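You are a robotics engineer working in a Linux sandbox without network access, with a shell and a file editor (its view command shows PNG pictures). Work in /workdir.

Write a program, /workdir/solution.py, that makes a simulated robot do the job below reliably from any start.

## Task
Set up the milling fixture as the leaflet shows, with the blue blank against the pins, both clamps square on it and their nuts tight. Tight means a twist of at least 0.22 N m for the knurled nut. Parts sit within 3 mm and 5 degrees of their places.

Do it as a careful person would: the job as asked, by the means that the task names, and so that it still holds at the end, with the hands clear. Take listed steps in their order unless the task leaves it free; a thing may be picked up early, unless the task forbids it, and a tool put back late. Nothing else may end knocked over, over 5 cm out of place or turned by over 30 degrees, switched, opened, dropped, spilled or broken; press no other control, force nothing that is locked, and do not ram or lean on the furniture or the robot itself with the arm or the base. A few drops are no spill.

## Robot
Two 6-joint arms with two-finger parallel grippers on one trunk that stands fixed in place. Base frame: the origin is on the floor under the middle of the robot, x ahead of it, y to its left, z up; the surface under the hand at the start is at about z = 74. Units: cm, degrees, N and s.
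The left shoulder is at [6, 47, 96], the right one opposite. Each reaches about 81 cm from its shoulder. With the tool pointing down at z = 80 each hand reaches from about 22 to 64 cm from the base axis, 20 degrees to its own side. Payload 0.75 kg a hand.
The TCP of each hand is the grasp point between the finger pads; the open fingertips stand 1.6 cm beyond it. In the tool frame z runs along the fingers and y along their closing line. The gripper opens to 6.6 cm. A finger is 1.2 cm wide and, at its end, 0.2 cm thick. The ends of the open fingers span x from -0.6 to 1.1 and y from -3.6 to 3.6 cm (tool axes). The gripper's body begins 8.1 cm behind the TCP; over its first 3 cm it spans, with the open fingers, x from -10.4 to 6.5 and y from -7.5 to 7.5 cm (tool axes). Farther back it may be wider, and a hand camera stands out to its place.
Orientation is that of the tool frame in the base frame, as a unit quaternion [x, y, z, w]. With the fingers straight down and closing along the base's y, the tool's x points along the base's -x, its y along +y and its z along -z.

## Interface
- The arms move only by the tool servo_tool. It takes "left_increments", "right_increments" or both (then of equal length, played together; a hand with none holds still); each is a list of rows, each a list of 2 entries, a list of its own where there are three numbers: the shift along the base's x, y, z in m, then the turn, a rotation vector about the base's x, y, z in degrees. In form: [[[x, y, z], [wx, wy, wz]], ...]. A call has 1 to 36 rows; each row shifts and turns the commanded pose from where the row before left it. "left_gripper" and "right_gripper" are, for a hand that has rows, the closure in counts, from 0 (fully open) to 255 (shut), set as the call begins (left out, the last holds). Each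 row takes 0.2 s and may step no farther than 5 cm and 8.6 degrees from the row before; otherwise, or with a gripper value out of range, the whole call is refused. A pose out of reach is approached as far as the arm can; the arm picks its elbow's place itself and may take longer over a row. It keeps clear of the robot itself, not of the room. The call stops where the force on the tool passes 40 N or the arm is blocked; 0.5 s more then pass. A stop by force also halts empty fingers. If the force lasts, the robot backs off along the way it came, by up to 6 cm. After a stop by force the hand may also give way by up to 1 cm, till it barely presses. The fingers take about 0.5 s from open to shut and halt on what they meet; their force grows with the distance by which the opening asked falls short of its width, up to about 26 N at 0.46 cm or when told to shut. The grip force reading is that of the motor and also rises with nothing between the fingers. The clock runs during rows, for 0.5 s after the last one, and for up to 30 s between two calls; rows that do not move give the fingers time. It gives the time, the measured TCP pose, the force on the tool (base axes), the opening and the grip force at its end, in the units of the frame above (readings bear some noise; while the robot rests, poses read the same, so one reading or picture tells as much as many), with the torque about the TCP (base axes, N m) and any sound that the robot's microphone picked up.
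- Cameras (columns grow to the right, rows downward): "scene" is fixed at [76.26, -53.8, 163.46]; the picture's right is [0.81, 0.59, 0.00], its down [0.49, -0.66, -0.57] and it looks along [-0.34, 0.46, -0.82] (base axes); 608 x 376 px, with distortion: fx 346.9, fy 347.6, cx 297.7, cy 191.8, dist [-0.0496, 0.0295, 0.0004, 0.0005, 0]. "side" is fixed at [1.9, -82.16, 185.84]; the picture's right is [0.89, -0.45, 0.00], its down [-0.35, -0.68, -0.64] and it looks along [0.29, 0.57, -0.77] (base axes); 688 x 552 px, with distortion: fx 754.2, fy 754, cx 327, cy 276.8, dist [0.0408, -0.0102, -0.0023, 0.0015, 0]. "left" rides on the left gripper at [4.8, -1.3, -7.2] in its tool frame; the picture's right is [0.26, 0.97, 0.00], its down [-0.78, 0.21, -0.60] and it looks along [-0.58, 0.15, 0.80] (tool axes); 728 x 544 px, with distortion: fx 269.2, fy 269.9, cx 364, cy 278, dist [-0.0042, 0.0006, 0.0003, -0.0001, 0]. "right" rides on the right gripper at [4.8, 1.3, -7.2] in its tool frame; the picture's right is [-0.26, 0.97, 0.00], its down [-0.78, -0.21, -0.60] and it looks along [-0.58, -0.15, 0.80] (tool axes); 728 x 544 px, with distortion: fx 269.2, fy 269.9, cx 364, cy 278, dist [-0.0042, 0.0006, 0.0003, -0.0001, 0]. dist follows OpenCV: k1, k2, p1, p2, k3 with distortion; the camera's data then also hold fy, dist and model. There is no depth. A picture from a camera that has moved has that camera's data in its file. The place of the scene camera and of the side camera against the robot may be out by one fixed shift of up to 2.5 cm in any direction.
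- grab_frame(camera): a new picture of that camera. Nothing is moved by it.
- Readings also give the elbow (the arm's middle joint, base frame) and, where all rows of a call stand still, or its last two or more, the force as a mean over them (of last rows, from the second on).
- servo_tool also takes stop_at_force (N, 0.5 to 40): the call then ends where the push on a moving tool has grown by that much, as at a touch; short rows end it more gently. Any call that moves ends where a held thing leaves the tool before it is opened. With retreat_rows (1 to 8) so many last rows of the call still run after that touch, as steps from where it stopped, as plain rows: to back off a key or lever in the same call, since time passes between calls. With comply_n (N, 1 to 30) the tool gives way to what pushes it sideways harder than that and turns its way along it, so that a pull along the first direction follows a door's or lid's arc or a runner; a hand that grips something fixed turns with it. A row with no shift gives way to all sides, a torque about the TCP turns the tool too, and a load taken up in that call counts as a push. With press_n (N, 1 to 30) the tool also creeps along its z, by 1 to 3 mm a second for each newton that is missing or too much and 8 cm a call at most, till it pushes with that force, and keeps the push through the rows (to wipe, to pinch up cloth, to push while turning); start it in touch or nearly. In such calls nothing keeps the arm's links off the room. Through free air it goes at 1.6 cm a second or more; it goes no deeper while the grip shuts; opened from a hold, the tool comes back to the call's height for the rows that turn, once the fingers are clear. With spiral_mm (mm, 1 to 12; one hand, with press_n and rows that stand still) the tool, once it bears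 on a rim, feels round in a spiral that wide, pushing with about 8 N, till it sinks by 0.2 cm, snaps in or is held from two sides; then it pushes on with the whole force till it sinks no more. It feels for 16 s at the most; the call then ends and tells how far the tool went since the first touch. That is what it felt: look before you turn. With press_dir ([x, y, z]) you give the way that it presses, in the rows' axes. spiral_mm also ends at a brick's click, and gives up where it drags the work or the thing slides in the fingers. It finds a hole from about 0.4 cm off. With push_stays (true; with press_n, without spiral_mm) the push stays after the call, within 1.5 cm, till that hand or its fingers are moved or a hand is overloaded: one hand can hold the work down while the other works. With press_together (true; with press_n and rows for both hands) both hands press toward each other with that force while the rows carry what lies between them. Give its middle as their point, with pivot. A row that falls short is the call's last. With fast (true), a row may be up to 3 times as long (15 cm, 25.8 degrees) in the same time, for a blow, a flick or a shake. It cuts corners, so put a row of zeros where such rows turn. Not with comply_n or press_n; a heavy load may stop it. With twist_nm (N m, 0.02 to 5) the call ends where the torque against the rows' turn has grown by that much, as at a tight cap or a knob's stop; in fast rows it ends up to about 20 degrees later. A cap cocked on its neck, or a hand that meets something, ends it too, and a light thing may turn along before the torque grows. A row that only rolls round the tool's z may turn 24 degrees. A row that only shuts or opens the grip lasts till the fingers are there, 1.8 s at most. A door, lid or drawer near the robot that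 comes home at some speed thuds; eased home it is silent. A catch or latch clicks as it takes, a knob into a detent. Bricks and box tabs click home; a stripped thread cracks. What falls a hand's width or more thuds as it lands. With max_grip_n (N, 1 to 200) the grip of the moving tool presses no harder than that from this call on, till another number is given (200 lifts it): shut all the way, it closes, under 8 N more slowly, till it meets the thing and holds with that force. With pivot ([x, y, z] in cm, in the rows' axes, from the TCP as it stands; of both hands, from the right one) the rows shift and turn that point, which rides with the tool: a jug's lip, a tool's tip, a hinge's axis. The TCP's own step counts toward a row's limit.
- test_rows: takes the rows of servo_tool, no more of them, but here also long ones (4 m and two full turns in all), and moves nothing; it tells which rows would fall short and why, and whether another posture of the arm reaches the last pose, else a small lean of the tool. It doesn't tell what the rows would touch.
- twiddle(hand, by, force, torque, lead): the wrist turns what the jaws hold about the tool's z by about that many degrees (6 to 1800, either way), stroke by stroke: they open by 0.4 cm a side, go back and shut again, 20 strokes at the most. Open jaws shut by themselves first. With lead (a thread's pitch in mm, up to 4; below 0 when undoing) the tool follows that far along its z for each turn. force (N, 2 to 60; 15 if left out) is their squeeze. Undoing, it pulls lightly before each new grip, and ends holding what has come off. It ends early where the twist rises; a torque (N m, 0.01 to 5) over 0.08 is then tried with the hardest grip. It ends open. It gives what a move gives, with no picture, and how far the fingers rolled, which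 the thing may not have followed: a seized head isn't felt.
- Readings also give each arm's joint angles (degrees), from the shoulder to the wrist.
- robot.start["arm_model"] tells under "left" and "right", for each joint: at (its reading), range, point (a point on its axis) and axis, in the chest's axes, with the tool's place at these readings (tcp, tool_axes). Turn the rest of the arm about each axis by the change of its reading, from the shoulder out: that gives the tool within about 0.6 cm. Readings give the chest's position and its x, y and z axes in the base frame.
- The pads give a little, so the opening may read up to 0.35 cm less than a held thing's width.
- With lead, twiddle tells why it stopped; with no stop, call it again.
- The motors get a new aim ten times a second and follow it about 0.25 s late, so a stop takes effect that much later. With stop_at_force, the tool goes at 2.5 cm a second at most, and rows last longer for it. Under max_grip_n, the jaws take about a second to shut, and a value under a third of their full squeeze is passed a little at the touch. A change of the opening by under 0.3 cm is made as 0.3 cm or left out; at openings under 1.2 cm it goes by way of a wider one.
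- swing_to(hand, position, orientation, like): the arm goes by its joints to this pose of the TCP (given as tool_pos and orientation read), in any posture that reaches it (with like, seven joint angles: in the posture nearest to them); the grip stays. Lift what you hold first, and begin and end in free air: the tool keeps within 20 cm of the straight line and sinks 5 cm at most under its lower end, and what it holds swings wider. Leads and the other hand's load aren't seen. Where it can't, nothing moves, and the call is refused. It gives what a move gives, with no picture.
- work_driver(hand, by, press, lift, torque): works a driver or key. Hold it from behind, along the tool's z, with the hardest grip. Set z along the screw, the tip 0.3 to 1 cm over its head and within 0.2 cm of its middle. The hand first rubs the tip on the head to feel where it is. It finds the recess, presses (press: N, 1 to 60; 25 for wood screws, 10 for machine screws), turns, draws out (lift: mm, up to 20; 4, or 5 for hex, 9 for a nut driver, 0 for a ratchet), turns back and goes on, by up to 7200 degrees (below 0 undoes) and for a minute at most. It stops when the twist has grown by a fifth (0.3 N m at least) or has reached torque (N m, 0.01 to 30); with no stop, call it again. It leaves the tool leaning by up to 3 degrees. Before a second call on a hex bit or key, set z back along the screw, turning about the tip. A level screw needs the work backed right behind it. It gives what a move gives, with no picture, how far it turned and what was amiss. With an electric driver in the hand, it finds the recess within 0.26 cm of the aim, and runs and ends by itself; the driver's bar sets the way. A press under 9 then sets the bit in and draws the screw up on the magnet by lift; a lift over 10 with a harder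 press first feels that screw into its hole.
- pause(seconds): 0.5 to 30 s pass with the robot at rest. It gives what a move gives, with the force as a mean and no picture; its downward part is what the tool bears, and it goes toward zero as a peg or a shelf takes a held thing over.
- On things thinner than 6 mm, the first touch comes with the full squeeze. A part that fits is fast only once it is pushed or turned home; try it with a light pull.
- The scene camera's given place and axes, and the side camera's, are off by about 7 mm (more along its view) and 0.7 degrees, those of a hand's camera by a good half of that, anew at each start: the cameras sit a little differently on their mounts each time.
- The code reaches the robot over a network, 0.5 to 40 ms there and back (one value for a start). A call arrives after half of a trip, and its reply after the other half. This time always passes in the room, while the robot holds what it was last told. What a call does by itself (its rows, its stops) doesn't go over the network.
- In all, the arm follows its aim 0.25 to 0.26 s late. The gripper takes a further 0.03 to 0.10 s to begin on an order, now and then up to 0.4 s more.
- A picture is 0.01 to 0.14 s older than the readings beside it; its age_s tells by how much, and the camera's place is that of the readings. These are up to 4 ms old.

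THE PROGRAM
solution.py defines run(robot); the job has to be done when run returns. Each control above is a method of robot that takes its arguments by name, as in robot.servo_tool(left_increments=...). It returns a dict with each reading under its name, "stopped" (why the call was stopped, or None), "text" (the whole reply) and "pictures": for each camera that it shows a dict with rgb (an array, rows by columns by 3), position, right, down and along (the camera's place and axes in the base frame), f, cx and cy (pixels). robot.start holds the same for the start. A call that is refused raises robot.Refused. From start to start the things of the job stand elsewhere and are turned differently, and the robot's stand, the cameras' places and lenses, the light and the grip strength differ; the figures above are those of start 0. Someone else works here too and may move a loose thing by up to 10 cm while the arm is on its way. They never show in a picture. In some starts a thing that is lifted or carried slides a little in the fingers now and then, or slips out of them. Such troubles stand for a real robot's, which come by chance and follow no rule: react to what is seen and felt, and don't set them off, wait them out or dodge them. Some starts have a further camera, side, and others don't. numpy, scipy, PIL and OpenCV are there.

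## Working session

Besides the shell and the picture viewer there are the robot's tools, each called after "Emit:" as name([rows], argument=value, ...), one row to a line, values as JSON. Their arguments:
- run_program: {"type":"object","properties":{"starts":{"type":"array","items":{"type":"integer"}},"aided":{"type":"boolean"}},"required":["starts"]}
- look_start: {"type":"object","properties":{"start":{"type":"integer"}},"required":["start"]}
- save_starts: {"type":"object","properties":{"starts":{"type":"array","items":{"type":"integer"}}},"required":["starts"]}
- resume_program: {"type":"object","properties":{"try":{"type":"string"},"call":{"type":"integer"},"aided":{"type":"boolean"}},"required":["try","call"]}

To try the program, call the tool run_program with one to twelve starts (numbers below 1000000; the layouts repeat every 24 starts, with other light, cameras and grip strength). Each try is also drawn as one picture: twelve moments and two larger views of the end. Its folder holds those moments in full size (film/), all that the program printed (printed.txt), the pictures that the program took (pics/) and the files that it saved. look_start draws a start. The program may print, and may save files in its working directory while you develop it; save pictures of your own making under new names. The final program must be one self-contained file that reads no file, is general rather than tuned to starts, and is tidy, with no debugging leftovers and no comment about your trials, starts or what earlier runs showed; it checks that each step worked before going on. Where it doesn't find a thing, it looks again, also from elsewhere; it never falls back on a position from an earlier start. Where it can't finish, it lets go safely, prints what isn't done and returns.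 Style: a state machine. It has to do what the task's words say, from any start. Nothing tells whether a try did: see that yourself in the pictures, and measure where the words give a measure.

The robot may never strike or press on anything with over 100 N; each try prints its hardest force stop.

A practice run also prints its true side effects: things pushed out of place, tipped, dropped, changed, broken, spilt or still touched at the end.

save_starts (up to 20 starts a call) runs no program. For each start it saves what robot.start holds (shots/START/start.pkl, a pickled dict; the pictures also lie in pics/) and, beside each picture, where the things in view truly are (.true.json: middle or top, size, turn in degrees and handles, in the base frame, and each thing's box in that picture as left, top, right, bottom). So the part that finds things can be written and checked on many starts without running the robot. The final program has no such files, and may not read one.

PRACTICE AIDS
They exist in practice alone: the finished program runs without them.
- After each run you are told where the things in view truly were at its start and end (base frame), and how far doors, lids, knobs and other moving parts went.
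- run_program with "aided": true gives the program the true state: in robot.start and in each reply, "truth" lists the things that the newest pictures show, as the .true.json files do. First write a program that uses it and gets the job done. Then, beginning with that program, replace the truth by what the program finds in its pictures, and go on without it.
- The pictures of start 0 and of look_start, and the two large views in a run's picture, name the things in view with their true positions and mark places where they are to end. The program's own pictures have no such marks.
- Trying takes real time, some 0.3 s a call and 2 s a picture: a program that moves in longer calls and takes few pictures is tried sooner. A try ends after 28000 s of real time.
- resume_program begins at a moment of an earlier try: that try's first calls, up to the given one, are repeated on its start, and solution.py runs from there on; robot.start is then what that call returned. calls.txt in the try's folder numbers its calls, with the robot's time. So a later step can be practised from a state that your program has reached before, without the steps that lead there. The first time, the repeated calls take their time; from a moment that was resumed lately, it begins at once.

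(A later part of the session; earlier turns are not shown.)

Emit:
run_program(starts=[0], aided=true)

```text
start 0: the program ran to its end; ended at 25 s after 29 calls; force stops 0; side effects: none; picture: runs/004_start0/film.png
truly, at the start (base frame, cm): rest button middle [33.8, 24.9, 75.3], turned 109.0 degrees; rest button middle [44.2, 5.4, 75.3], turned -99.0 degrees; rest button middle [30.9, -4.8, 75.3], turned -134.0 degrees; locating pin middle [48.7, 27.2, 75.8], turned 154.0 degrees; locating pin middle [30.6, 9.5, 75.8], turned 146.0 degrees; locating pin middle [33.1, 14.4, 75.8], turned 162.0 degrees; heel post middle [56.3, -9.9, 75.9], turned 8.0 degrees; heel post middle [31.3, 1.6, 75.9], turned 142.0 degrees; blued blank middle [68.9, -28.2, 74.6], turned 173.0 degrees; strap clamp middle [55.8, -29.5, 74.6], turned 166.0 degrees; thick washer middle [29.6, -23.8, 75.9], turned -94.0 degrees; strap clamp middle [47.1, -34.0, 74.6], turned 88.0 degrees; thick washer middle [29.2, -29.8, 75.9], turned -94.0 degrees; knurled nut middle [37.1, -31.9, 74.8], turned -145.0 degrees; knurled nut middle [47.6, -48.0, 74.8], turned -4.0 degrees; pin stand middle [44.0, 17.0, 75.1], turned -90.0 degrees
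truly, at the end (base frame, cm): rest button middle [33.8, 24.9, 75.3], turned 109.0 degrees; rest button middle [44.2, 5.4, 75.3], turned -99.0 degrees; rest button middle [30.9, -4.8, 75.3], turned -134.0 degrees; locating pin middle [48.7, 27.2, 75.8], turned 154.0 degrees; locating pin middle [30.6, 9.5, 75.8], turned 146.0 degrees; locating pin middle [33.1, 14.4, 75.8], turned 162.0 degrees; heel post middle [56.3, -9.9, 75.9], turned 8.0 degrees; heel post middle [31.3, 1.6, 75.9], turned 142.0 degrees; blued blank middle [68.9, -28.2, 74.6], turned 173.0 degrees; strap clamp middle [55.8, -29.5, 74.6], turned 166.0 degrees; thick washer middle [29.6, -23.8, 75.9], turned -94.0 degrees; strap clamp middle [47.1, -34.0, 74.6], turned 88.0 degrees; thick washer middle [29.2, -29.8, 75.9], turned -94.0 degrees; knurled nut middle [37.1, -31.9, 74.8], turned -145.0 degrees; knurled nut middle [47.6, -48.0, 74.8], turned -4.0 degrees; washer board middle [29.4, -26.8, 75.0], turned -94.0 degrees
'stopped', 'text', 'time', 'left_tool_pos', 'left_orientation', 'left_force', 'left_ft_torque', 'left_width', 'left_gripper_force', 'left_joint angles', 'left_elbow', 'right_tool_pos', 'right_orientation', 'right_force', 'right_ft_torque', 'right_width', 'right_gripper_force', 'right_joint angles', 'right_elbow', "right joints allow a turn about the tool's z of", 'chest position', 'chest axes', 'truth', 'pictures'])
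left to [52. -4. 98.] err [-9.75  6.49  1.02] [1.2 8.6 4.9] F [-4.7, 5.7, -1.4] w 6.59 None t 2.9 real 1.9 []
shot leaf1 real 1.5
dict_keys(['stopped', 'text', 'taken', 'truth', 'pictures']) taken
left to [ 57. -10.  98.] err [-14.6   12.33   1.09] [ 2.3 18.3  5. ] F [-2.5, 1.8, 0.7] w 6.59 None t 3.7 real 1.2 []
shot leaf2 real 1.3
left to [58.  6. 98.] err [-14.24  12.26   0.6 ] [ 2.7 18.9  5.2] F [5.4, -4.0, 0.9] w 6.59 None t 5.7 real 2.5 []
shot leaf3 real 1.9
left to [ 55. -10.  88.] err [-14.69  12.89   1.14] [ 2.5 18.4  4.8] F [-4.6, 6.5, -0.4] w 6.59 None t 7.7 real 2.6 []
shot leaf4 real 1.5
left to [55.  3. 88.] err [-14.67  12.68   0.83] [ 2.7 18.7  5.1] F [4.6, -4.3, -0.7] w 6.59 None t 9.3 real 2.9 []
shot leaf5 real 1.5
left to [42. -8. 90.] err [-14.55  12.93   1.27] [ 4.7 17.1  5. ] F [-4.2, 5.5, -0.6] w 6.59 None t 11.1 real 2.2 []
shot plate1 real 2.0
left to [44. -8. 84.] err [-14.73  12.45   1.76] [ 4.2 17.1  5.1] F [-0.1, -0.4, 0.8] w 6.59 None t 12.3 real 1.5 []
shot plate2 real 1.4
left to [31. -2. 84.] err [-14.35  12.62   1.32] [ 2.1 17.5  4.9] F [1.7, -3.8, -1.8] w 6.59 None t 13.9 real 1.3 []
shot parts0 real 1.3
left to [29.  1. 79.] err [-12.59  10.06   5.7 ] [ 1.6 17.5  5.6] F [2.2, -4.9, 0.9] w 6.59 None t 14.7 real 1.2 []
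shot parts1 real 1.3
left to [28.  8. 80.] err [-12.84  10.02   5.92] [ 1.7 17.7  5.3] F [0.8, -2.9, -0.5] w 6.59 None t 15.9 real 1.8 []
shot parts2 real 1.5
left to [30. 20. 95.] err [-12.87  10.1    5.63] [ 1.7 18.1  5.3] F [-0.3, 0.2, -2.5] w 6.59 None t 18.0 real 3.9 []
right to [ 30. -27.  81.] err [-0.16 -0.14  0.83] [ 0.5 -0.6 -0.2] F [0.5, 0.7, 1.4] w 6.59 None t 19.9 real 3.8 []
shot parts3 real 1.6
right to [ 45. -32.  81.] err [-0.75 -0.22  0.1 ] [ 0.1  0.2 -0.3] F [-4.1, -1.1, 0.6] w 6.59 None t 21.7 real 3.3 []
shot parts4 real 1.5
right to [ 45. -32.  81.] err [-0.56 -0.15  0.07] [0.5 0.  0.2] F [-2.2, -0.2, 1.5] w 0.0 None t 23.7 real 3.0 []
shot parts5 real 2.1
right to [ 45. -32.  95.] err [-0.46 -0.1  -0.94] [-0.1  1.5  0.2] F [-0.1, -0.3, -2.5] w 0.0 None t 25.3 real 1.8 []
```

```bash
cd /workdir; ls runs/004_start0 runs/004_start0/pics | head -60 | tr '\n' ' '; head -c 1500 runs/004_start0/printed.txt; cat runs/004_start0/calls.txt | head -8 | cut -c1-250; python3 -c "
import pickle
for s in range(0,24,3):
    d=pickle.load(open(f'shots/{s}/start.pkl','rb')); m=d['arm_model']; print(s,m['left']['point'][1],m['right']['point'][1],d['chest position'])
"
```

```text
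runs/004_start0: calls.txt film film.png leaf1.pkl leaf1.png leaf2.pkl leaf2.png leaf3.pkl leaf3.png leaf4.pkl leaf4.png leaf5.pkl leaf5.png parts0.pkl parts0.png parts1.pkl parts1.png parts2.pkl parts2.png parts3.pkl parts3.png parts4.pkl parts4.png parts5.pkl parts5.png pics plate1.pkl plate1.png plate2.pkl plate2.png printed.txt solution.py  runs/004_start0/pics: 000_left.json 000_left.png 000_right.json 000_right.png 000_scene.json 000_scene.png 000_side.json 000_side.png 003_left.json 003_left.png 005_left.json 005_left.png 008_left.json 008_left.png 010_left.json 010_left.png 012_left.json 012_left.png 015_left.json 015_left.png 017_left.json 017_left.png 019_left.json 019_left.png 021_left.json right to [ 34. -35. 100.] err [ 0.02 -0.01  0.2 ] [ 0.   0.2 -0.3] F [3.5, 1.6, 1.2] w 6.59 None t 1.6 real 1.7 []
time: 1.6
left_tool_pos: [34.25, 8.56, 100.5]
left_orientation: [0.002, 1.0, 0.01, -0.007]
left_force: [0.5, -0.3, 0.6]
left_ft_torque: [0.02, 0.02, 0.01]
left_width: 6.59
left_gripper_force: 0.1
left_joint angles: [53.7, 25.3, 0.0, 65.0, 0.0, 91.1, 53.4]
left_elbow: [16.81, 32.3, 120.6]
right_tool_pos: [34.02, -35.01, 100.2]
right_orientation: [0.003, 1.0, 0.0, -0.002]
right_force: [3.5, 1.6, 1.2]
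right_ft_torque: [-0.03, 0.04, -0.06]
right_width: 6.59
right_gripper_force: 0.0
right_joint angles: [23.1, -8.9, 0.0, 111.2, 0.1, 77.9, 23.4]
right_elbow: [7.19, -46.5, 126.6]
right joints allow a turn about the tool's z of: [150.0, -190.0]
chest position: [-0.01, 0.01, 96.02]
chest axes: [[1.0, 0.0, 0.0], [0.0, 1.0, 0.0], [0.0, 0.0, 1.0]]
dict_keys(['stopped', 'text', 'time', 'left_tool_pos', 'left_orientation', 'left_force', 'left_ft_torque', 'left_width', 'left_gripper_force', 'left_joint angles', 'left_elbow', 'right_tool_pos', 'right_orientation', 'right_force', 'right_ft_torque', 'right_width', 'right_gripper_force', 'right_joint angles', 'right_elbow', "right joints allow a turn about the tool's z of", 'chest position', 'chest axes', 'truth', 'pictures'])
left to [52. -4. 98.] err [-9.75  6.49  1.02] [1.2 8.6 4.9] F [-4.7, 5.7, -1.4] w 6.59 None t 2.9 real 1.9 []
shot leaf1 real 1.5
dict_keys(['stopped', 'text', 'taken', 'truth', 'pictures']) taken
left to [ 571 1.6 s servo_tool
2 2.9 s servo_tool
3 3.0 s grab_frame
4 3.7 s servo_tool
5 3.8 s grab_frame
6 5.7 s servo_tool
7 5.7 s grab_frame
8 7.7 s servo_tool
0 [6.0, 47.0, 0.0] [6.0, -47.0, 0.0] [-0.01, 0.01, 96.02]
3 [6.0, 47.0, 0.0] [6.0, -47.0, 0.0] [0.01, 0.01, 96.0]
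6 [6.0, 47.0, 0.0] [6.0, -47.0, 0.0] [0.0, 0.01, 96.0]
9 [6.0, 47.0, 0.0] [6.0, -47.0, 0.0] [0.01, 0.01, 95.99]
12 [6.0, 47.0, 0.0] [6.0, -47.0, 0.0] [-0.0, 0.01, 95.99]
15 [6.0, 47.0, 0.0] [6.0, -47.0, 0.0] [0.02, 0.0, 96.0]
18 [6.0, 47.0, 0.0] [6.0, -47.0, 0.0] [0.0, -0.0, 96.01]
21 [6.0, 47.0, 0.0] [6.0, -47.0, 0.0] [0.02, -0.0, 96.01]
```

```bash
cd /workdir; cat > dev/mont.py <<'E'
import cv2,sys,numpy as np
# usage: mont.py out cols scale file[:x0,y0,x1,y1] ...
out,cols,sc=sys.argv[1],int(sys.argv[2]),float(sys.argv[3])
ims=[]
for a in sys.argv[4:]:
    f,_,c=a.partition(':'); im=cv2.imread(f)
    if c: x0,y0,x1,y1=map(int,c.split(',')); im=im[y0:y1,x0:x1]
    ims.append(cv2.resize(im,None,fx=sc,fy=sc,interpolation=cv2.INTER_CUBIC if sc>1 else cv2.INTER_AREA))
H=max(i.shape[0] for i in ims);W=max(i.shape[1] for i in ims)
ims=[cv2.copyMakeBorder(i,0,H-i.shape[0],0,W-i.shape[1],0) for i in ims]
while len(ims)%cols: ims.append(ims[0]*0)
cv2.imwrite(out,np.vstack([np.hstack(ims[i:i+cols]) for i in range(0,len(ims),cols)]))
E
r=runs/004_start0; python3 dev/mont.py dev/m.png 2 1 $r/leaf4.png $r/plate2.png $r/parts3.png $r/parts5.png
```

```text
(no output)
```

View /workdir/dev/m.png

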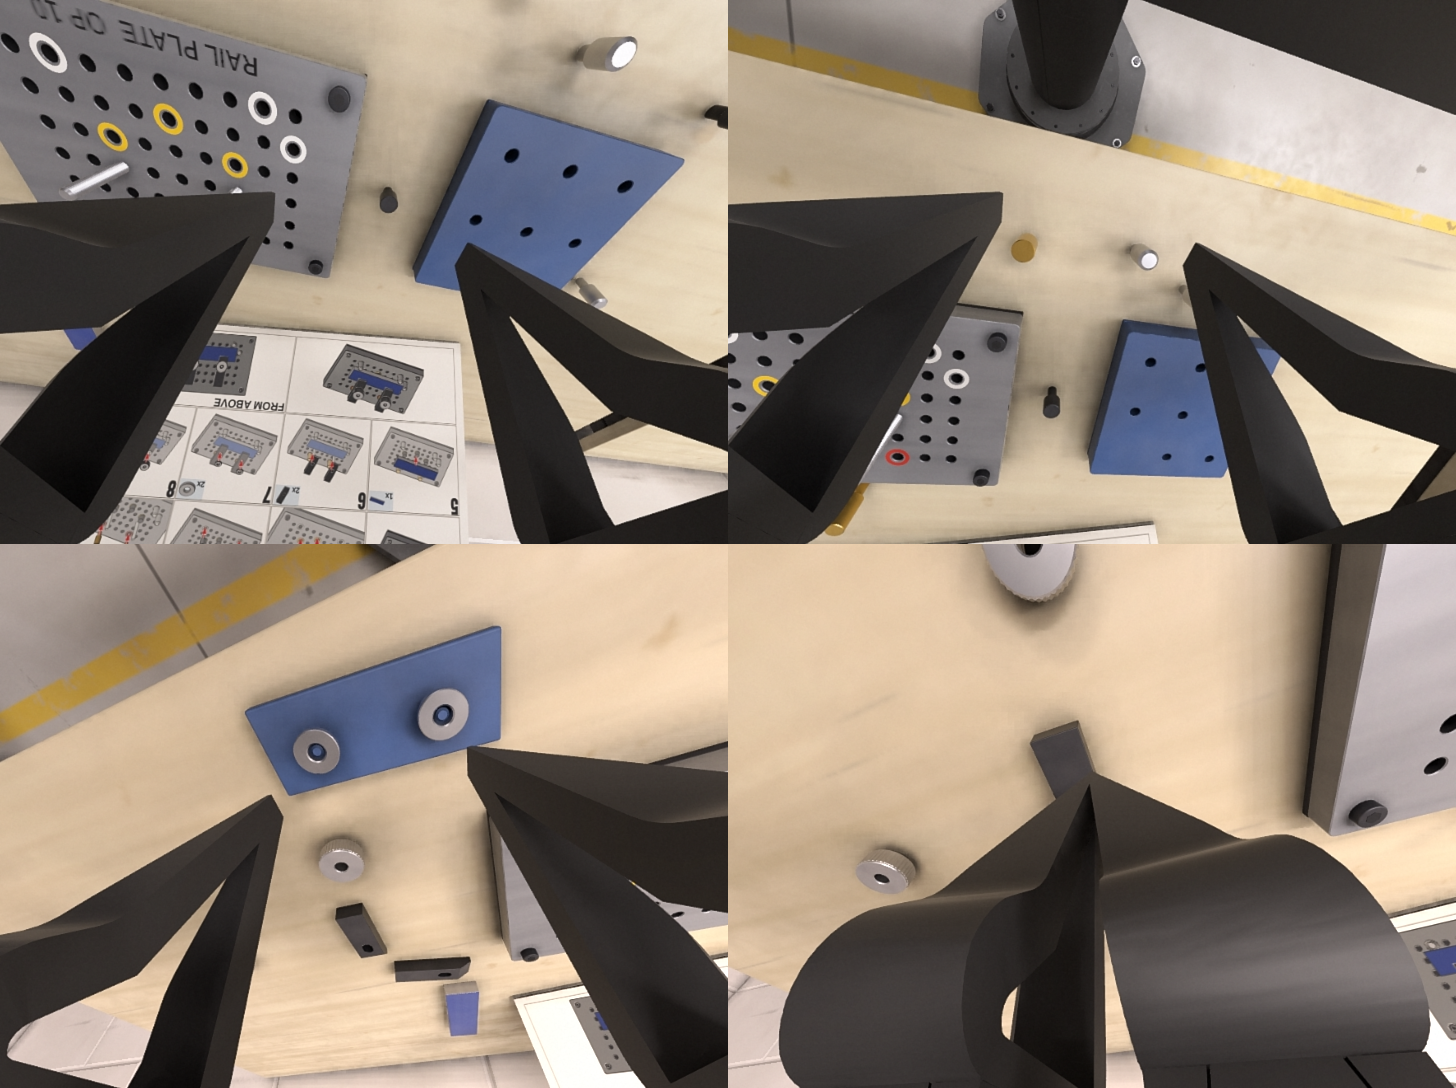

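```bash
cd /workdir; cat > dev/geo.py <<'E'
import numpy as np, cv2, pickle, json, glob
def proj(c,P):
    P=np.asarray(P,float); d=P-np.asarray(c['position']); x=d@np.asarray(c['right']);y=d@np.asarray(c['down']);z=d@np.asarray(c['along'])
    z=np.where(z>1e-3,z,np.nan); x=x/z;y=y/z;k1,k2,p1,p2,k3=c['dist'];r=x*x+y*y;f=1+k1*r+k2*r*r
    return np.stack([c['f']*(x*f+2*p1*x*y+p2*(r+2*x*x))+c['cx'],c['fy']*(y*f+p1*(r+2*y*y)+2*p2*x*y)+c['cy']],-1)
def top(c,z,x0,x1,y0,y1,ppc):
    X,Y=np.meshgrid(np.arange(x1,x0,-1/ppc),np.arange(y1,y0,-1/ppc),indexing='ij')
    uv=np.nan_to_num(proj(c,np.stack([X,Y,X*0+z],-1)),nan=-9).astype(np.float32)
    return cv2.remap(c['rgb'],uv[...,0],uv[...,1],cv2.INTER_CUBIC)
def truth(s):
    th={}
    for f in glob.glob(f'shots/{s}/pics/*.true.json'):
        for t in json.load(open(f))['things']: th[(t['name'],tuple(t['centre']))]=t
    return list(th.values())
def start(s): return pickle.load(open(f'shots/{s}/start.pkl','rb'))
E
cat > dev/t1.py <<'E'
import sys; sys.path.insert(0,'dev')
from geo import *
ims=[];k=3.2
for s in range(24):
    d=start(s); im=top(d['pictures']['scene'],75,15,90,-65,65,k)[...,::-1].copy()
    P=lambda x,y:(int((65-y)*k),int((90-x)*k))
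    for sy in (47,-47): cv2.circle(im,P(6,sy),int(60*k),(0,0,255),1)
    for t in truth(s): cv2.circle(im,P(*t['centre'][:2]),2,(0,255,0),-1)
    cv2.putText(im,str(s),(5,20),0,.7,(0,255,255),2); ims.append(im)
cv2.imwrite('dev/m.png',np.vstack([np.hstack(ims[i*4:i*4+4]) for i in range(6)]))
E
python3 dev/t1.py
```

```text
(no output)
```

View /workdir/dev/m.png

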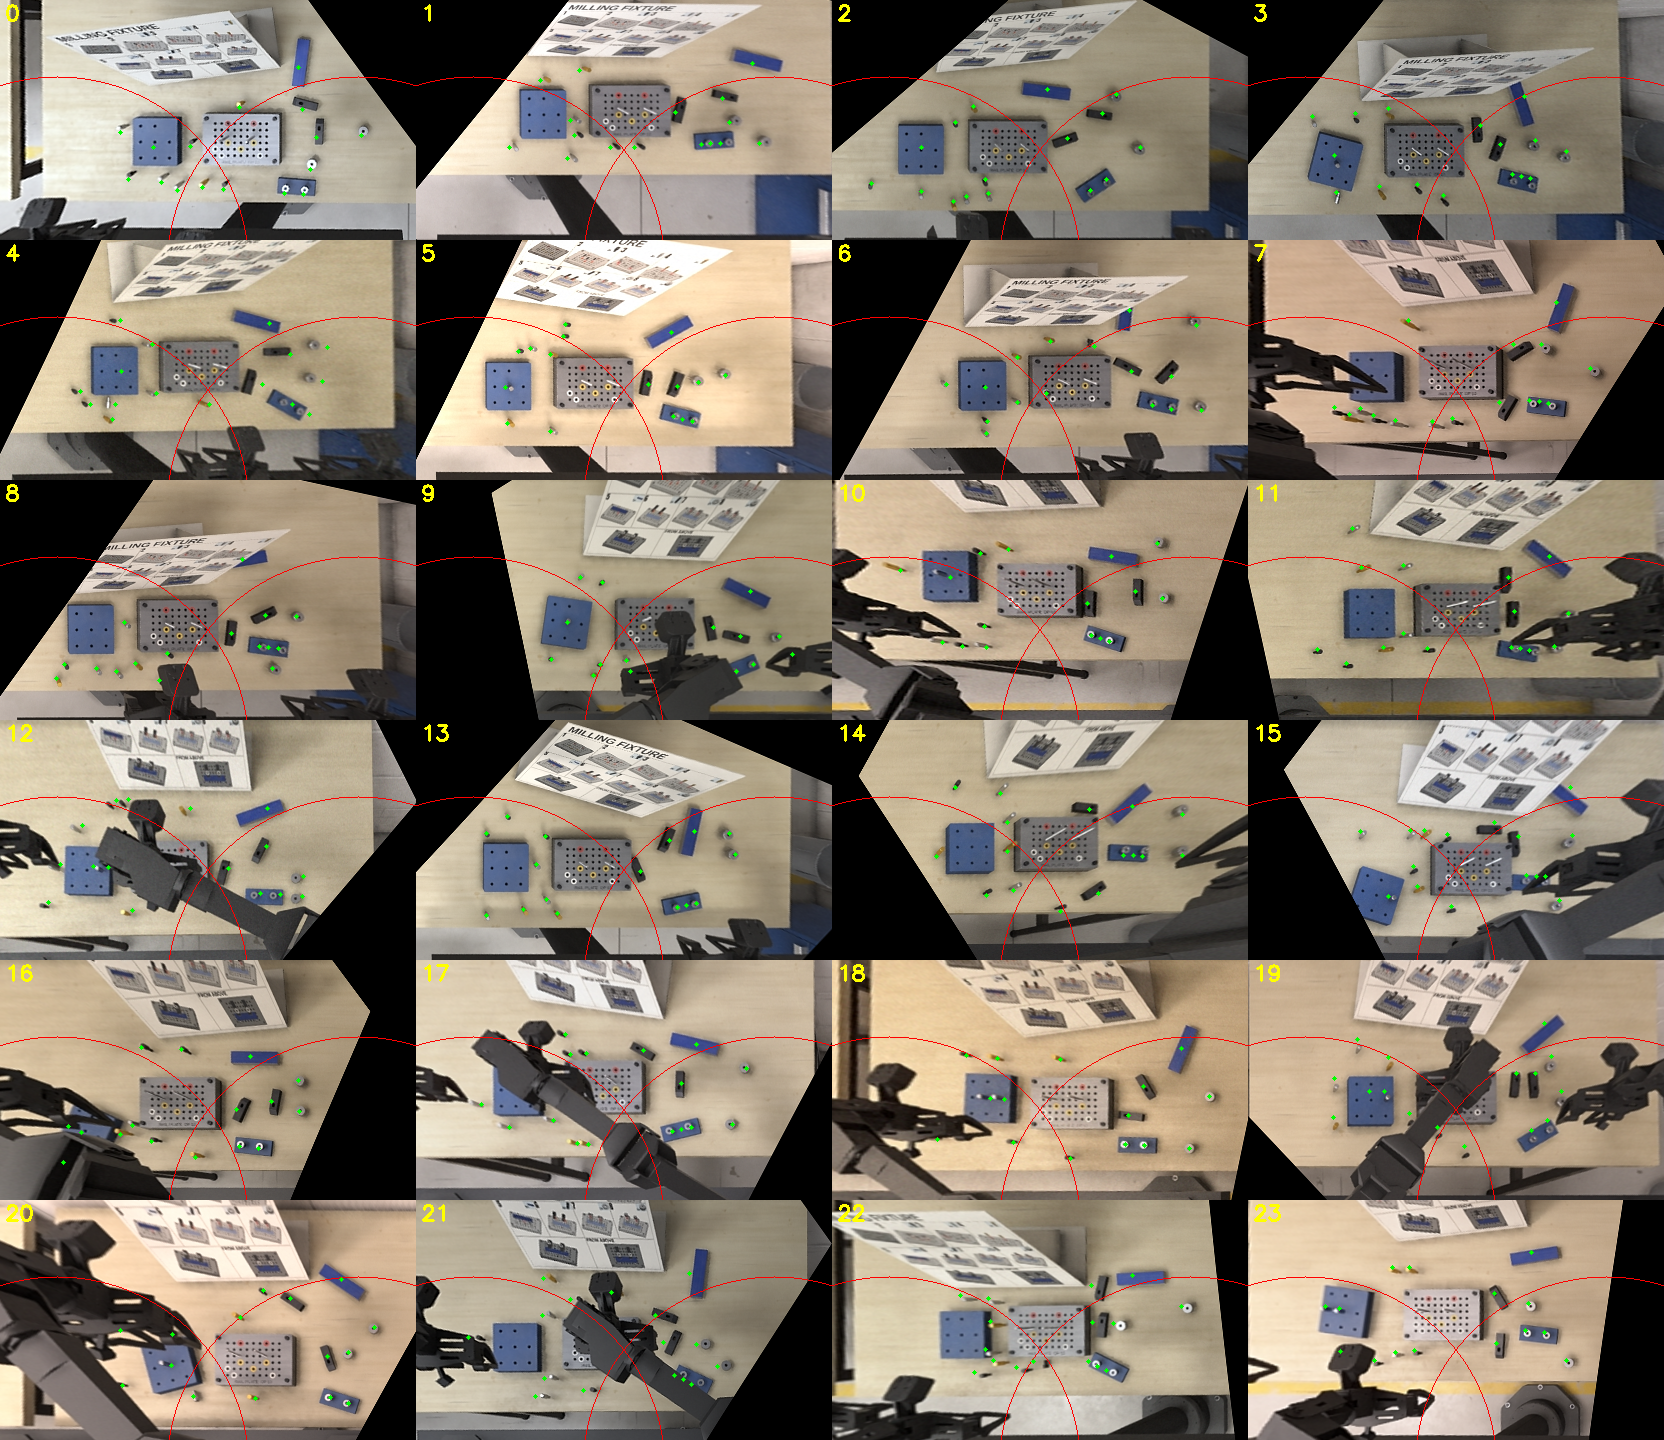

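```bash
cd /workdir; pip list 2>/dev/null | tr -s ' ' | tr '\n' ';'; which gcc g++; cat > dev/base.py <<'E'
import numpy as np, time, pickle, cv2
from scipy.spatial.transform import Rotation as Rot
def Rz(a): c,s=np.cos(a),np.sin(a); return np.array([[c,-s,0],[s,c,0],[0,0,1.]])
def Ry(a): c,s=np.cos(a),np.sin(a); return np.array([[c,0,s],[0,1.,0],[-s,0,c]])
def Rx(a): c,s=np.cos(a),np.sin(a); return np.array([[1.,0,0],[0,c,-s],[0,s,c]])
D=np.pi/180
SH={'left':np.array([6,47,96.]),'right':np.array([6,-47,96.])}
UP=np.array([5.955,0,30.]); L1=np.linalg.norm(UP); A1=np.arctan2(UP[0],UP[2]); L2=30.; L3=19.96
def fk(h,q):
    R=Rz(q[0])@Ry(q[1]); p=SH[h]+R@UP; R=R@Ry(q[2]); p=p+R[:,2]*L2
    R=R@Rz(q[3])@Ry(q[4])@Rz(q[5]); return p+R[:,2]*L3,R
def ik(h,p,R):
    w=np.asarray(p)-R[:,2]*L3-SH[h]; az=np.arctan2(w[1],w[0]); d=np.linalg.norm(w)
    c=(d*d-L1*L1-L2*L2)/(2*L1*L2)
    if abs(c)>1: return None
    e=np.arccos(c); a=np.arctan2(np.hypot(w[0],w[1]),w[2])-np.arctan2(L2*np.sin(e),L1+L2*c)
    M=(Rz(az)@Ry(a+e)).T@R
    return np.array([az,a-A1,e+A1,np.arctan2(M[1,2],M[0,2]),np.arccos(M[2,2]),np.arctan2(M[2,1],-M[2,0])])
def ori(yaw,tilt,roll=0): return Rz(yaw*D)@Ry((180-tilt)*D)@Rz(roll*D)
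def radial(h,p): return np.degrees(np.arctan2(p[1]-SH[h][1],p[0]-6))
class B:
    def __init__(s,robot):
        s.r=robot; s.last=robot.start; s.log=[]
        s.cmd={h:s.pose(h) for h in ('left','right')}
    def pose(s,h):
        return np.array(s.last[h+'_tool_pos'],float),Rot.from_quat(s.last[h+'_orientation']).as_matrix()
    def rec(s,kind,h,**kw):
        s.log.append(dict(kind=kind,h=h,cmd=dict(s.cmd),r={k:v for k,v in s.last.items() if k not in('pictures','truth')},real=time.time(),**kw))
    def go(s,h,p,R=None,step=3.0,astep=7.0,hold=0,**kw):
        p0,R0=s.cmd[h]; p=np.array(p,float); R=R0 if R is None else R
        q0,q1=ik(h,p0,R0),ik(h,p,R)
        if q1 is None or q1[2]<25*D: print('unreachable',h,p); return False
        w=Rot.from_matrix(R@R0.T).as_rotvec(degrees=True); d=p-p0
        n=int(max(1,np.ceil(np.linalg.norm(d)/step),np.ceil(np.linalg.norm(w)/astep)))
        ps=[fk(h,q0+(q1-q0)*i/n) for i in range(n+1)]
        rows=[[list((b[0]-a[0])/100),list(Rot.from_matrix(b[1]@a[1].T).as_rotvec(degrees=True))] for a,b in zip(ps,ps[1:])]+[[[0,0,0],[0,0,0]]]*hold
        if 'grip' in kw: kw[h+'_gripper']=kw.pop('grip')
        while rows:
            s.last=s.r.servo_tool(**{h+'_increments':rows[:36]},**kw); rows=rows[36:]
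        s.cmd[h]=(p,R); s.rec('go',h,kw=kw)
        if s.last['stopped']: print('stopped',s.last['stopped'])
        return True
    def shot(s,cam,name):
        r=s.r.grab_frame(camera=cam); p=r['pictures'][cam]
        cv2.imwrite(name+'.png',p['rgb'][...,::-1])
        s.rec('shot',cam,name=name,pic={k:v for k,v in p.items() if k!='rgb'})
        return r
    def save(s): pickle.dump(s.log,open('log.pkl','wb'))
E
python3 - <<'E'
import sys; sys.path.insert(0,'/workdir/dev')
from base import *; from geo import start
for s in (0,5,9):
  d=start(s)
  for h,sg in (('left',-1),('right',1)):
    a=np.array(d['arm_model'][h]['at'])[[0,1,3,4,5,6]]*[sg,1,1,sg,1,sg]*D
    p,R=fk(h,a); print((p-d[h+'_tool_pos']).round(2),Rot.from_matrix(R@Rot.from_quat(d[h+'_orientation']).as_matrix().T).as_rotvec(degrees=True).round(2),(ik(h,p,R)-a).round(5).max())
E
cat dev/base.py > solution.py; cat >> solution.py <<'E'
def run(robot):
    b=B(robot); t0=time.time()
    c=robot.start['pictures']['scene']['position']
    if c[1]<0: h,o,P='right','left',np.array([44.,-10,76])
    else: h,o,P='left','right',np.array([44.,10,76])
    sg=1 if h=='left' else -1
    b.go(o,[30,-sg*35,100],ori(0,0))
    rng=np.random.default_rng(1)
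    for i,(y,z,t) in enumerate([(0,92,35),(8,92,35),(0,86,35),(8,86,35)]):
        p=[61,sg*y+sg*4,z]
        if b.go(h,p,ori(-sg*25,t+10)): b.shot(h,f'leaf{i}')
    b.go(h,[44,sg*12,92],ori(0,0))
    n=0
    while n<26:
        t=rng.uniform(-10,40); p=P+[rng.uniform(-6,8),rng.uniform(-8,8),rng.uniform(12,18)]
        R=ori(radial(h,p)+rng.uniform(-50,50),t,rng.uniform(-70,70)*(t<20))
        q=ik(h,p,R)
        if q is None or q[2]<28*D: continue
        b.go(h,p,R); b.shot(h,f'cal{n:02d}'); n+=1
    b.save(); print('real',t0,time.time()-t0,'sim',b.last['time'])
E
```

```text
[-0.   -0.01 -0.01] [-0.04  0.04 -0.03] 0.0
[-0.01 -0.    0.02] [ 0.03  0.1  -0.05] 0.0
[ 0.01 -0.02  0.03] [ 0.01  0.07 -0.11] 0.0
[-0.03 -0.02 -0.  ] [0.   0.04 0.04] 0.0
[-0.   -0.    0.02] [ 0.05  0.09 -0.07] 0.0
[-0.01 -0.02  0.  ] [ 0.01  0.05 -0.02] 0.0which: no gcc in (/usr/local/sbin:/usr/local/bin:/usr/sbin:/usr/bin:/sbin:/bin)
which: no g++ in (/usr/local/sbin:/usr/local/bin:/usr/sbin:/usr/bin:/sbin:/bin)
```

Emit:
run_program(starts=[0,2])

```text
start 0: the program crashed; ended at 43 s after 45 calls; force stops 0; side effects: none; picture: runs/005_start0/film.png
truly, at the start (base frame, cm): rest button middle [33.8, 24.9, 75.3], turned 109.0 degrees; rest button middle [44.2, 5.4, 75.3], turned -99.0 degrees; rest button middle [30.9, -4.8, 75.3], turned -134.0 degrees; locating pin middle [48.7, 27.2, 75.8], turned 154.0 degrees; locating pin middle [30.6, 9.5, 75.8], turned 146.0 degrees; locating pin middle [33.1, 14.4, 75.8], turned 162.0 degrees; heel post middle [56.3, -9.9, 75.9], turned 8.0 degrees; heel post middle [31.3, 1.6, 75.9], turned 142.0 degrees; blued blank middle [68.9, -28.2, 74.6], turned 173.0 degrees; strap clamp middle [55.8, -29.5, 74.6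], turned 166.0 degrees; thick washer middle [29.6, -23.8, 75.9], turned -94.0 degrees; strap clamp middle [47.1, -34.0, 74.6], turned 88.0 degrees; thick washer middle [29.2, -29.8, 75.9], turned -94.0 degrees; knurled nut middle [37.1, -31.9, 74.8], turned -145.0 degrees; knurled nut middle [47.6, -48.0, 74.8], turned -4.0 degrees; pin stand middle [44.0, 17.0, 75.1], turned -90.0 degrees
truly, at the end (base frame, cm): rest button middle [33.8, 24.9, 75.3], turned 109.0 degrees; rest button middle [44.2, 5.4, 75.3], turned -99.0 degrees; rest button middle [30.9, -4.8, 75.3], turned -134.0 degrees; locating pin middle [48.7, 27.2, 75.8], turned 154.0 degrees; locating pin middle [30.6, 9.5, 75.8], turned 146.0 degrees; locating pin middle [33.1, 14.4, 75.8], turned 162.0 degrees; heel post middle [56.3, -9.9, 75.9], turned 8.0 degrees; heel post middle [31.3, 1.6, 75.9], turned 142.0 degrees; blued blank middle [68.9, -28.2, 74.6], turned 173.0 degrees; strap clamp middle [55.8, -29.5, 74.6], turned 166.0 degrees; thick washer middle [29.6, -23.8, 75.9], turned -94.0 degrees; strap clamp middle [47.1, -34.0, 74.6], turned 88.0 degrees; thick washer middle [29.2, -29.8, 75.9], turned -94.0 degrees; knurled nut middle [37.1, -31.9, 74.8], turned -145.0 degrees; knurled nut middle [47.6, -48.0, 74.8], turned -4.0 degrees; washer board middle [29.4, -26.8, 75.0], turned -94.0 degrees
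Traceback (most recent call last):
  File "solution.py", line 67, in run
    b.go(h,p,R); b.shot(h,f'cal{n:02d}'); n+=1
    ~~~~^^^^^^^
  File "solution.py", line 39, in go
    s.last=s.r.servo_tool(**{h+'_increments':rows[:36]},**kw); rows=rows[36:]
           ~~~~~~~~~~~~~~^^^^^^^^^^^^^^^^^^^^^^^^^^^^^^^^^^^^
Refused: row 7 steps farther than a row can; nothing moved

start 2: the program crashed; ended at 14 s after 13 calls; force stops 0; side effects: none; picture: runs/005_start2/film.png
truly, at the start (base frame, cm): rest button middle [51.8, 26.4, 75.3], turned 14.0 degrees; rest button middle [33.8, 17.1, 75.3], turned -41.0 degrees; rest button middle [32.7, 52.6, 75.3], turned 5.0 degrees; locating pin middle [30.2, 37.1, 75.8], turned -133.0 degrees; locating pin middle [29.5, 16.1, 75.8], turned 169.0 degrees; locating pin middle [28.7, 23.1, 75.8], turned 28.0 degrees; heel post middle [56.6, 20.8, 75.9], turned 119.0 degrees; heel post middle [26.9, 26.9, 75.9], turned -66.0 degrees; blued blank middle [62.0, -2.3, 74.6], turned -97.0 degrees; strap clamp middle [46.7, -8.7, 74.6], turned 19.0 degrees; thick washer middle [30.6, -15.8, 75.9], turned -56.0 degrees; strap clamp middle [54.6, -19.6, 74.6], turned -9.0 degrees; thick washer middle [33.9, -20.8, 75.9], turned -56.0 degrees; knurled nut middle [43.9, -31.4, 74.8], turned -166.0 degrees; knurled nut middle [60.5, -24.0, 74.8], turned -79.0 degrees; pin stand middle [44.0, 37.0, 75.1], turned -90.0 degrees
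truly, at the end (base frame, cm): rest button middle [51.8, 26.4, 75.3], turned 14.0 degrees; rest button middle [33.8, 17.1, 75.3], turned -41.0 degrees; rest button middle [32.7, 52.6, 75.3], turned 5.0 degrees; locating pin middle [30.2, 37.1, 75.8], turned -133.0 degrees; locating pin middle [29.5, 16.1, 75.8], turned 169.0 degrees; locating pin middle [28.7, 23.1, 75.8], turned 28.0 degrees; heel post middle [56.6, 20.8, 75.9], turned 119.0 degrees; heel post middle [26.9, 26.9, 75.9], turned -66.0 degrees; blued blank middle [62.0, -2.3, 74.6], turned -97.0 degrees; strap clamp middle [46.7, -8.7, 74.6], turned 19.0 degrees; thick washer middle [30.6, -15.8, 75.9], turned -56.0 degrees; strap clamp middle [54.6, -19.6, 74.6], turned -9.0 degrees; thick washer middle [33.9, -20.8, 75.9], turned -56.0 degrees; knurled nut middle [43.9, -31.4, 74.8], turned -166.0 degrees; knurled nut middle [60.5, -24.0, 74.8], turned -79.0 degrees; washer board middle [32.3, -18.3, 75.0], turned -56.0 degrees
Traceback (most recent call last):
  File "solution.py", line 67, in run
    b.go(h,p,R); b.shot(h,f'cal{n:02d}'); n+=1
    ~~~~^^^^^^^
  File "solution.py", line 39, in go
    s.last=s.r.servo_tool(**{h+'_increments':rows[:36]},**kw); rows=rows[36:]
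           ~~~~~~~~~~~~~~^^^^^^^^^^^^^^^^^^^^^^^^^^^^^^^^^^^^
Refused: row 1 steps farther than a row can; nothing moved
```

```bash
cd /workdir; ls -l --time-style=full-iso runs/005_start0/leaf0.png runs/005_start2/leaf0.png runs/005_start0/film.png runs/005_start2/film.png| cut -c30-; python3 - <<'E'
import cv2
for s in (0,2):
  for i in (0,3):
    im=cv2.imread(f'runs/005_start{s}/leaf{i}.png'); cv2.imwrite(f'dev/l{s}{i}.png',im[::-1,::-1])
E
python3 dev/mont.py dev/m.png 2 1 dev/l00.png dev/l03.png dev/l20.png dev/l23.png
```

```text
686 1970-01-01 00:00:00.000000000 +0000 runs/005_start0/film.png
548 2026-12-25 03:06:06.359232008 +0000 runs/005_start0/leaf0.png
943 1970-01-01 00:00:00.000000000 +0000 runs/005_start2/film.png
123 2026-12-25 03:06:05.447231969 +0000 runs/005_start2/leaf0.png
```

View /workdir/dev/m.png

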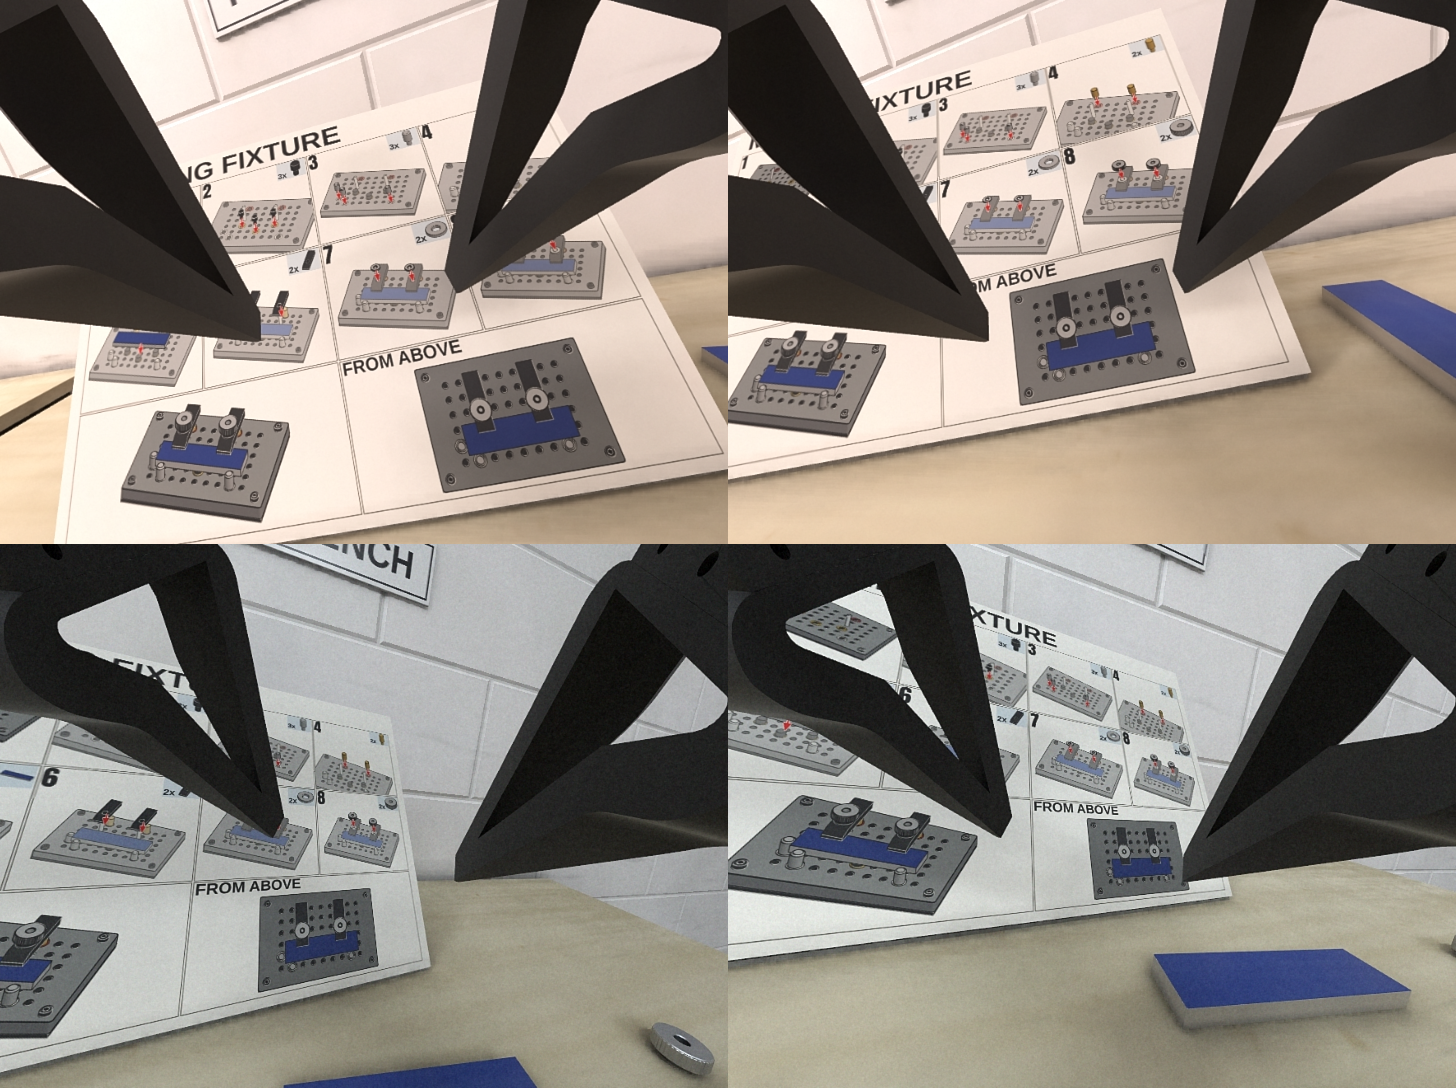

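```bash
cd /workdir; python3 dev/mont.py dev/m.png 3 2.5 dev/l00.png:405,325,635,500 dev/l00.png:95,370,325,530 dev/l03.png:300,40,500,230 dev/l00.png:195,150,425,325 dev/l00.png:80,270,310,400 dev/l23.png:30,230,260,380;  python3 dev/mont.py dev/m2.png 4 0.5 runs/005_start0/cal0[0-9].png runs/005_start0/cal1[0-1].png
```

```text
(no output)
```

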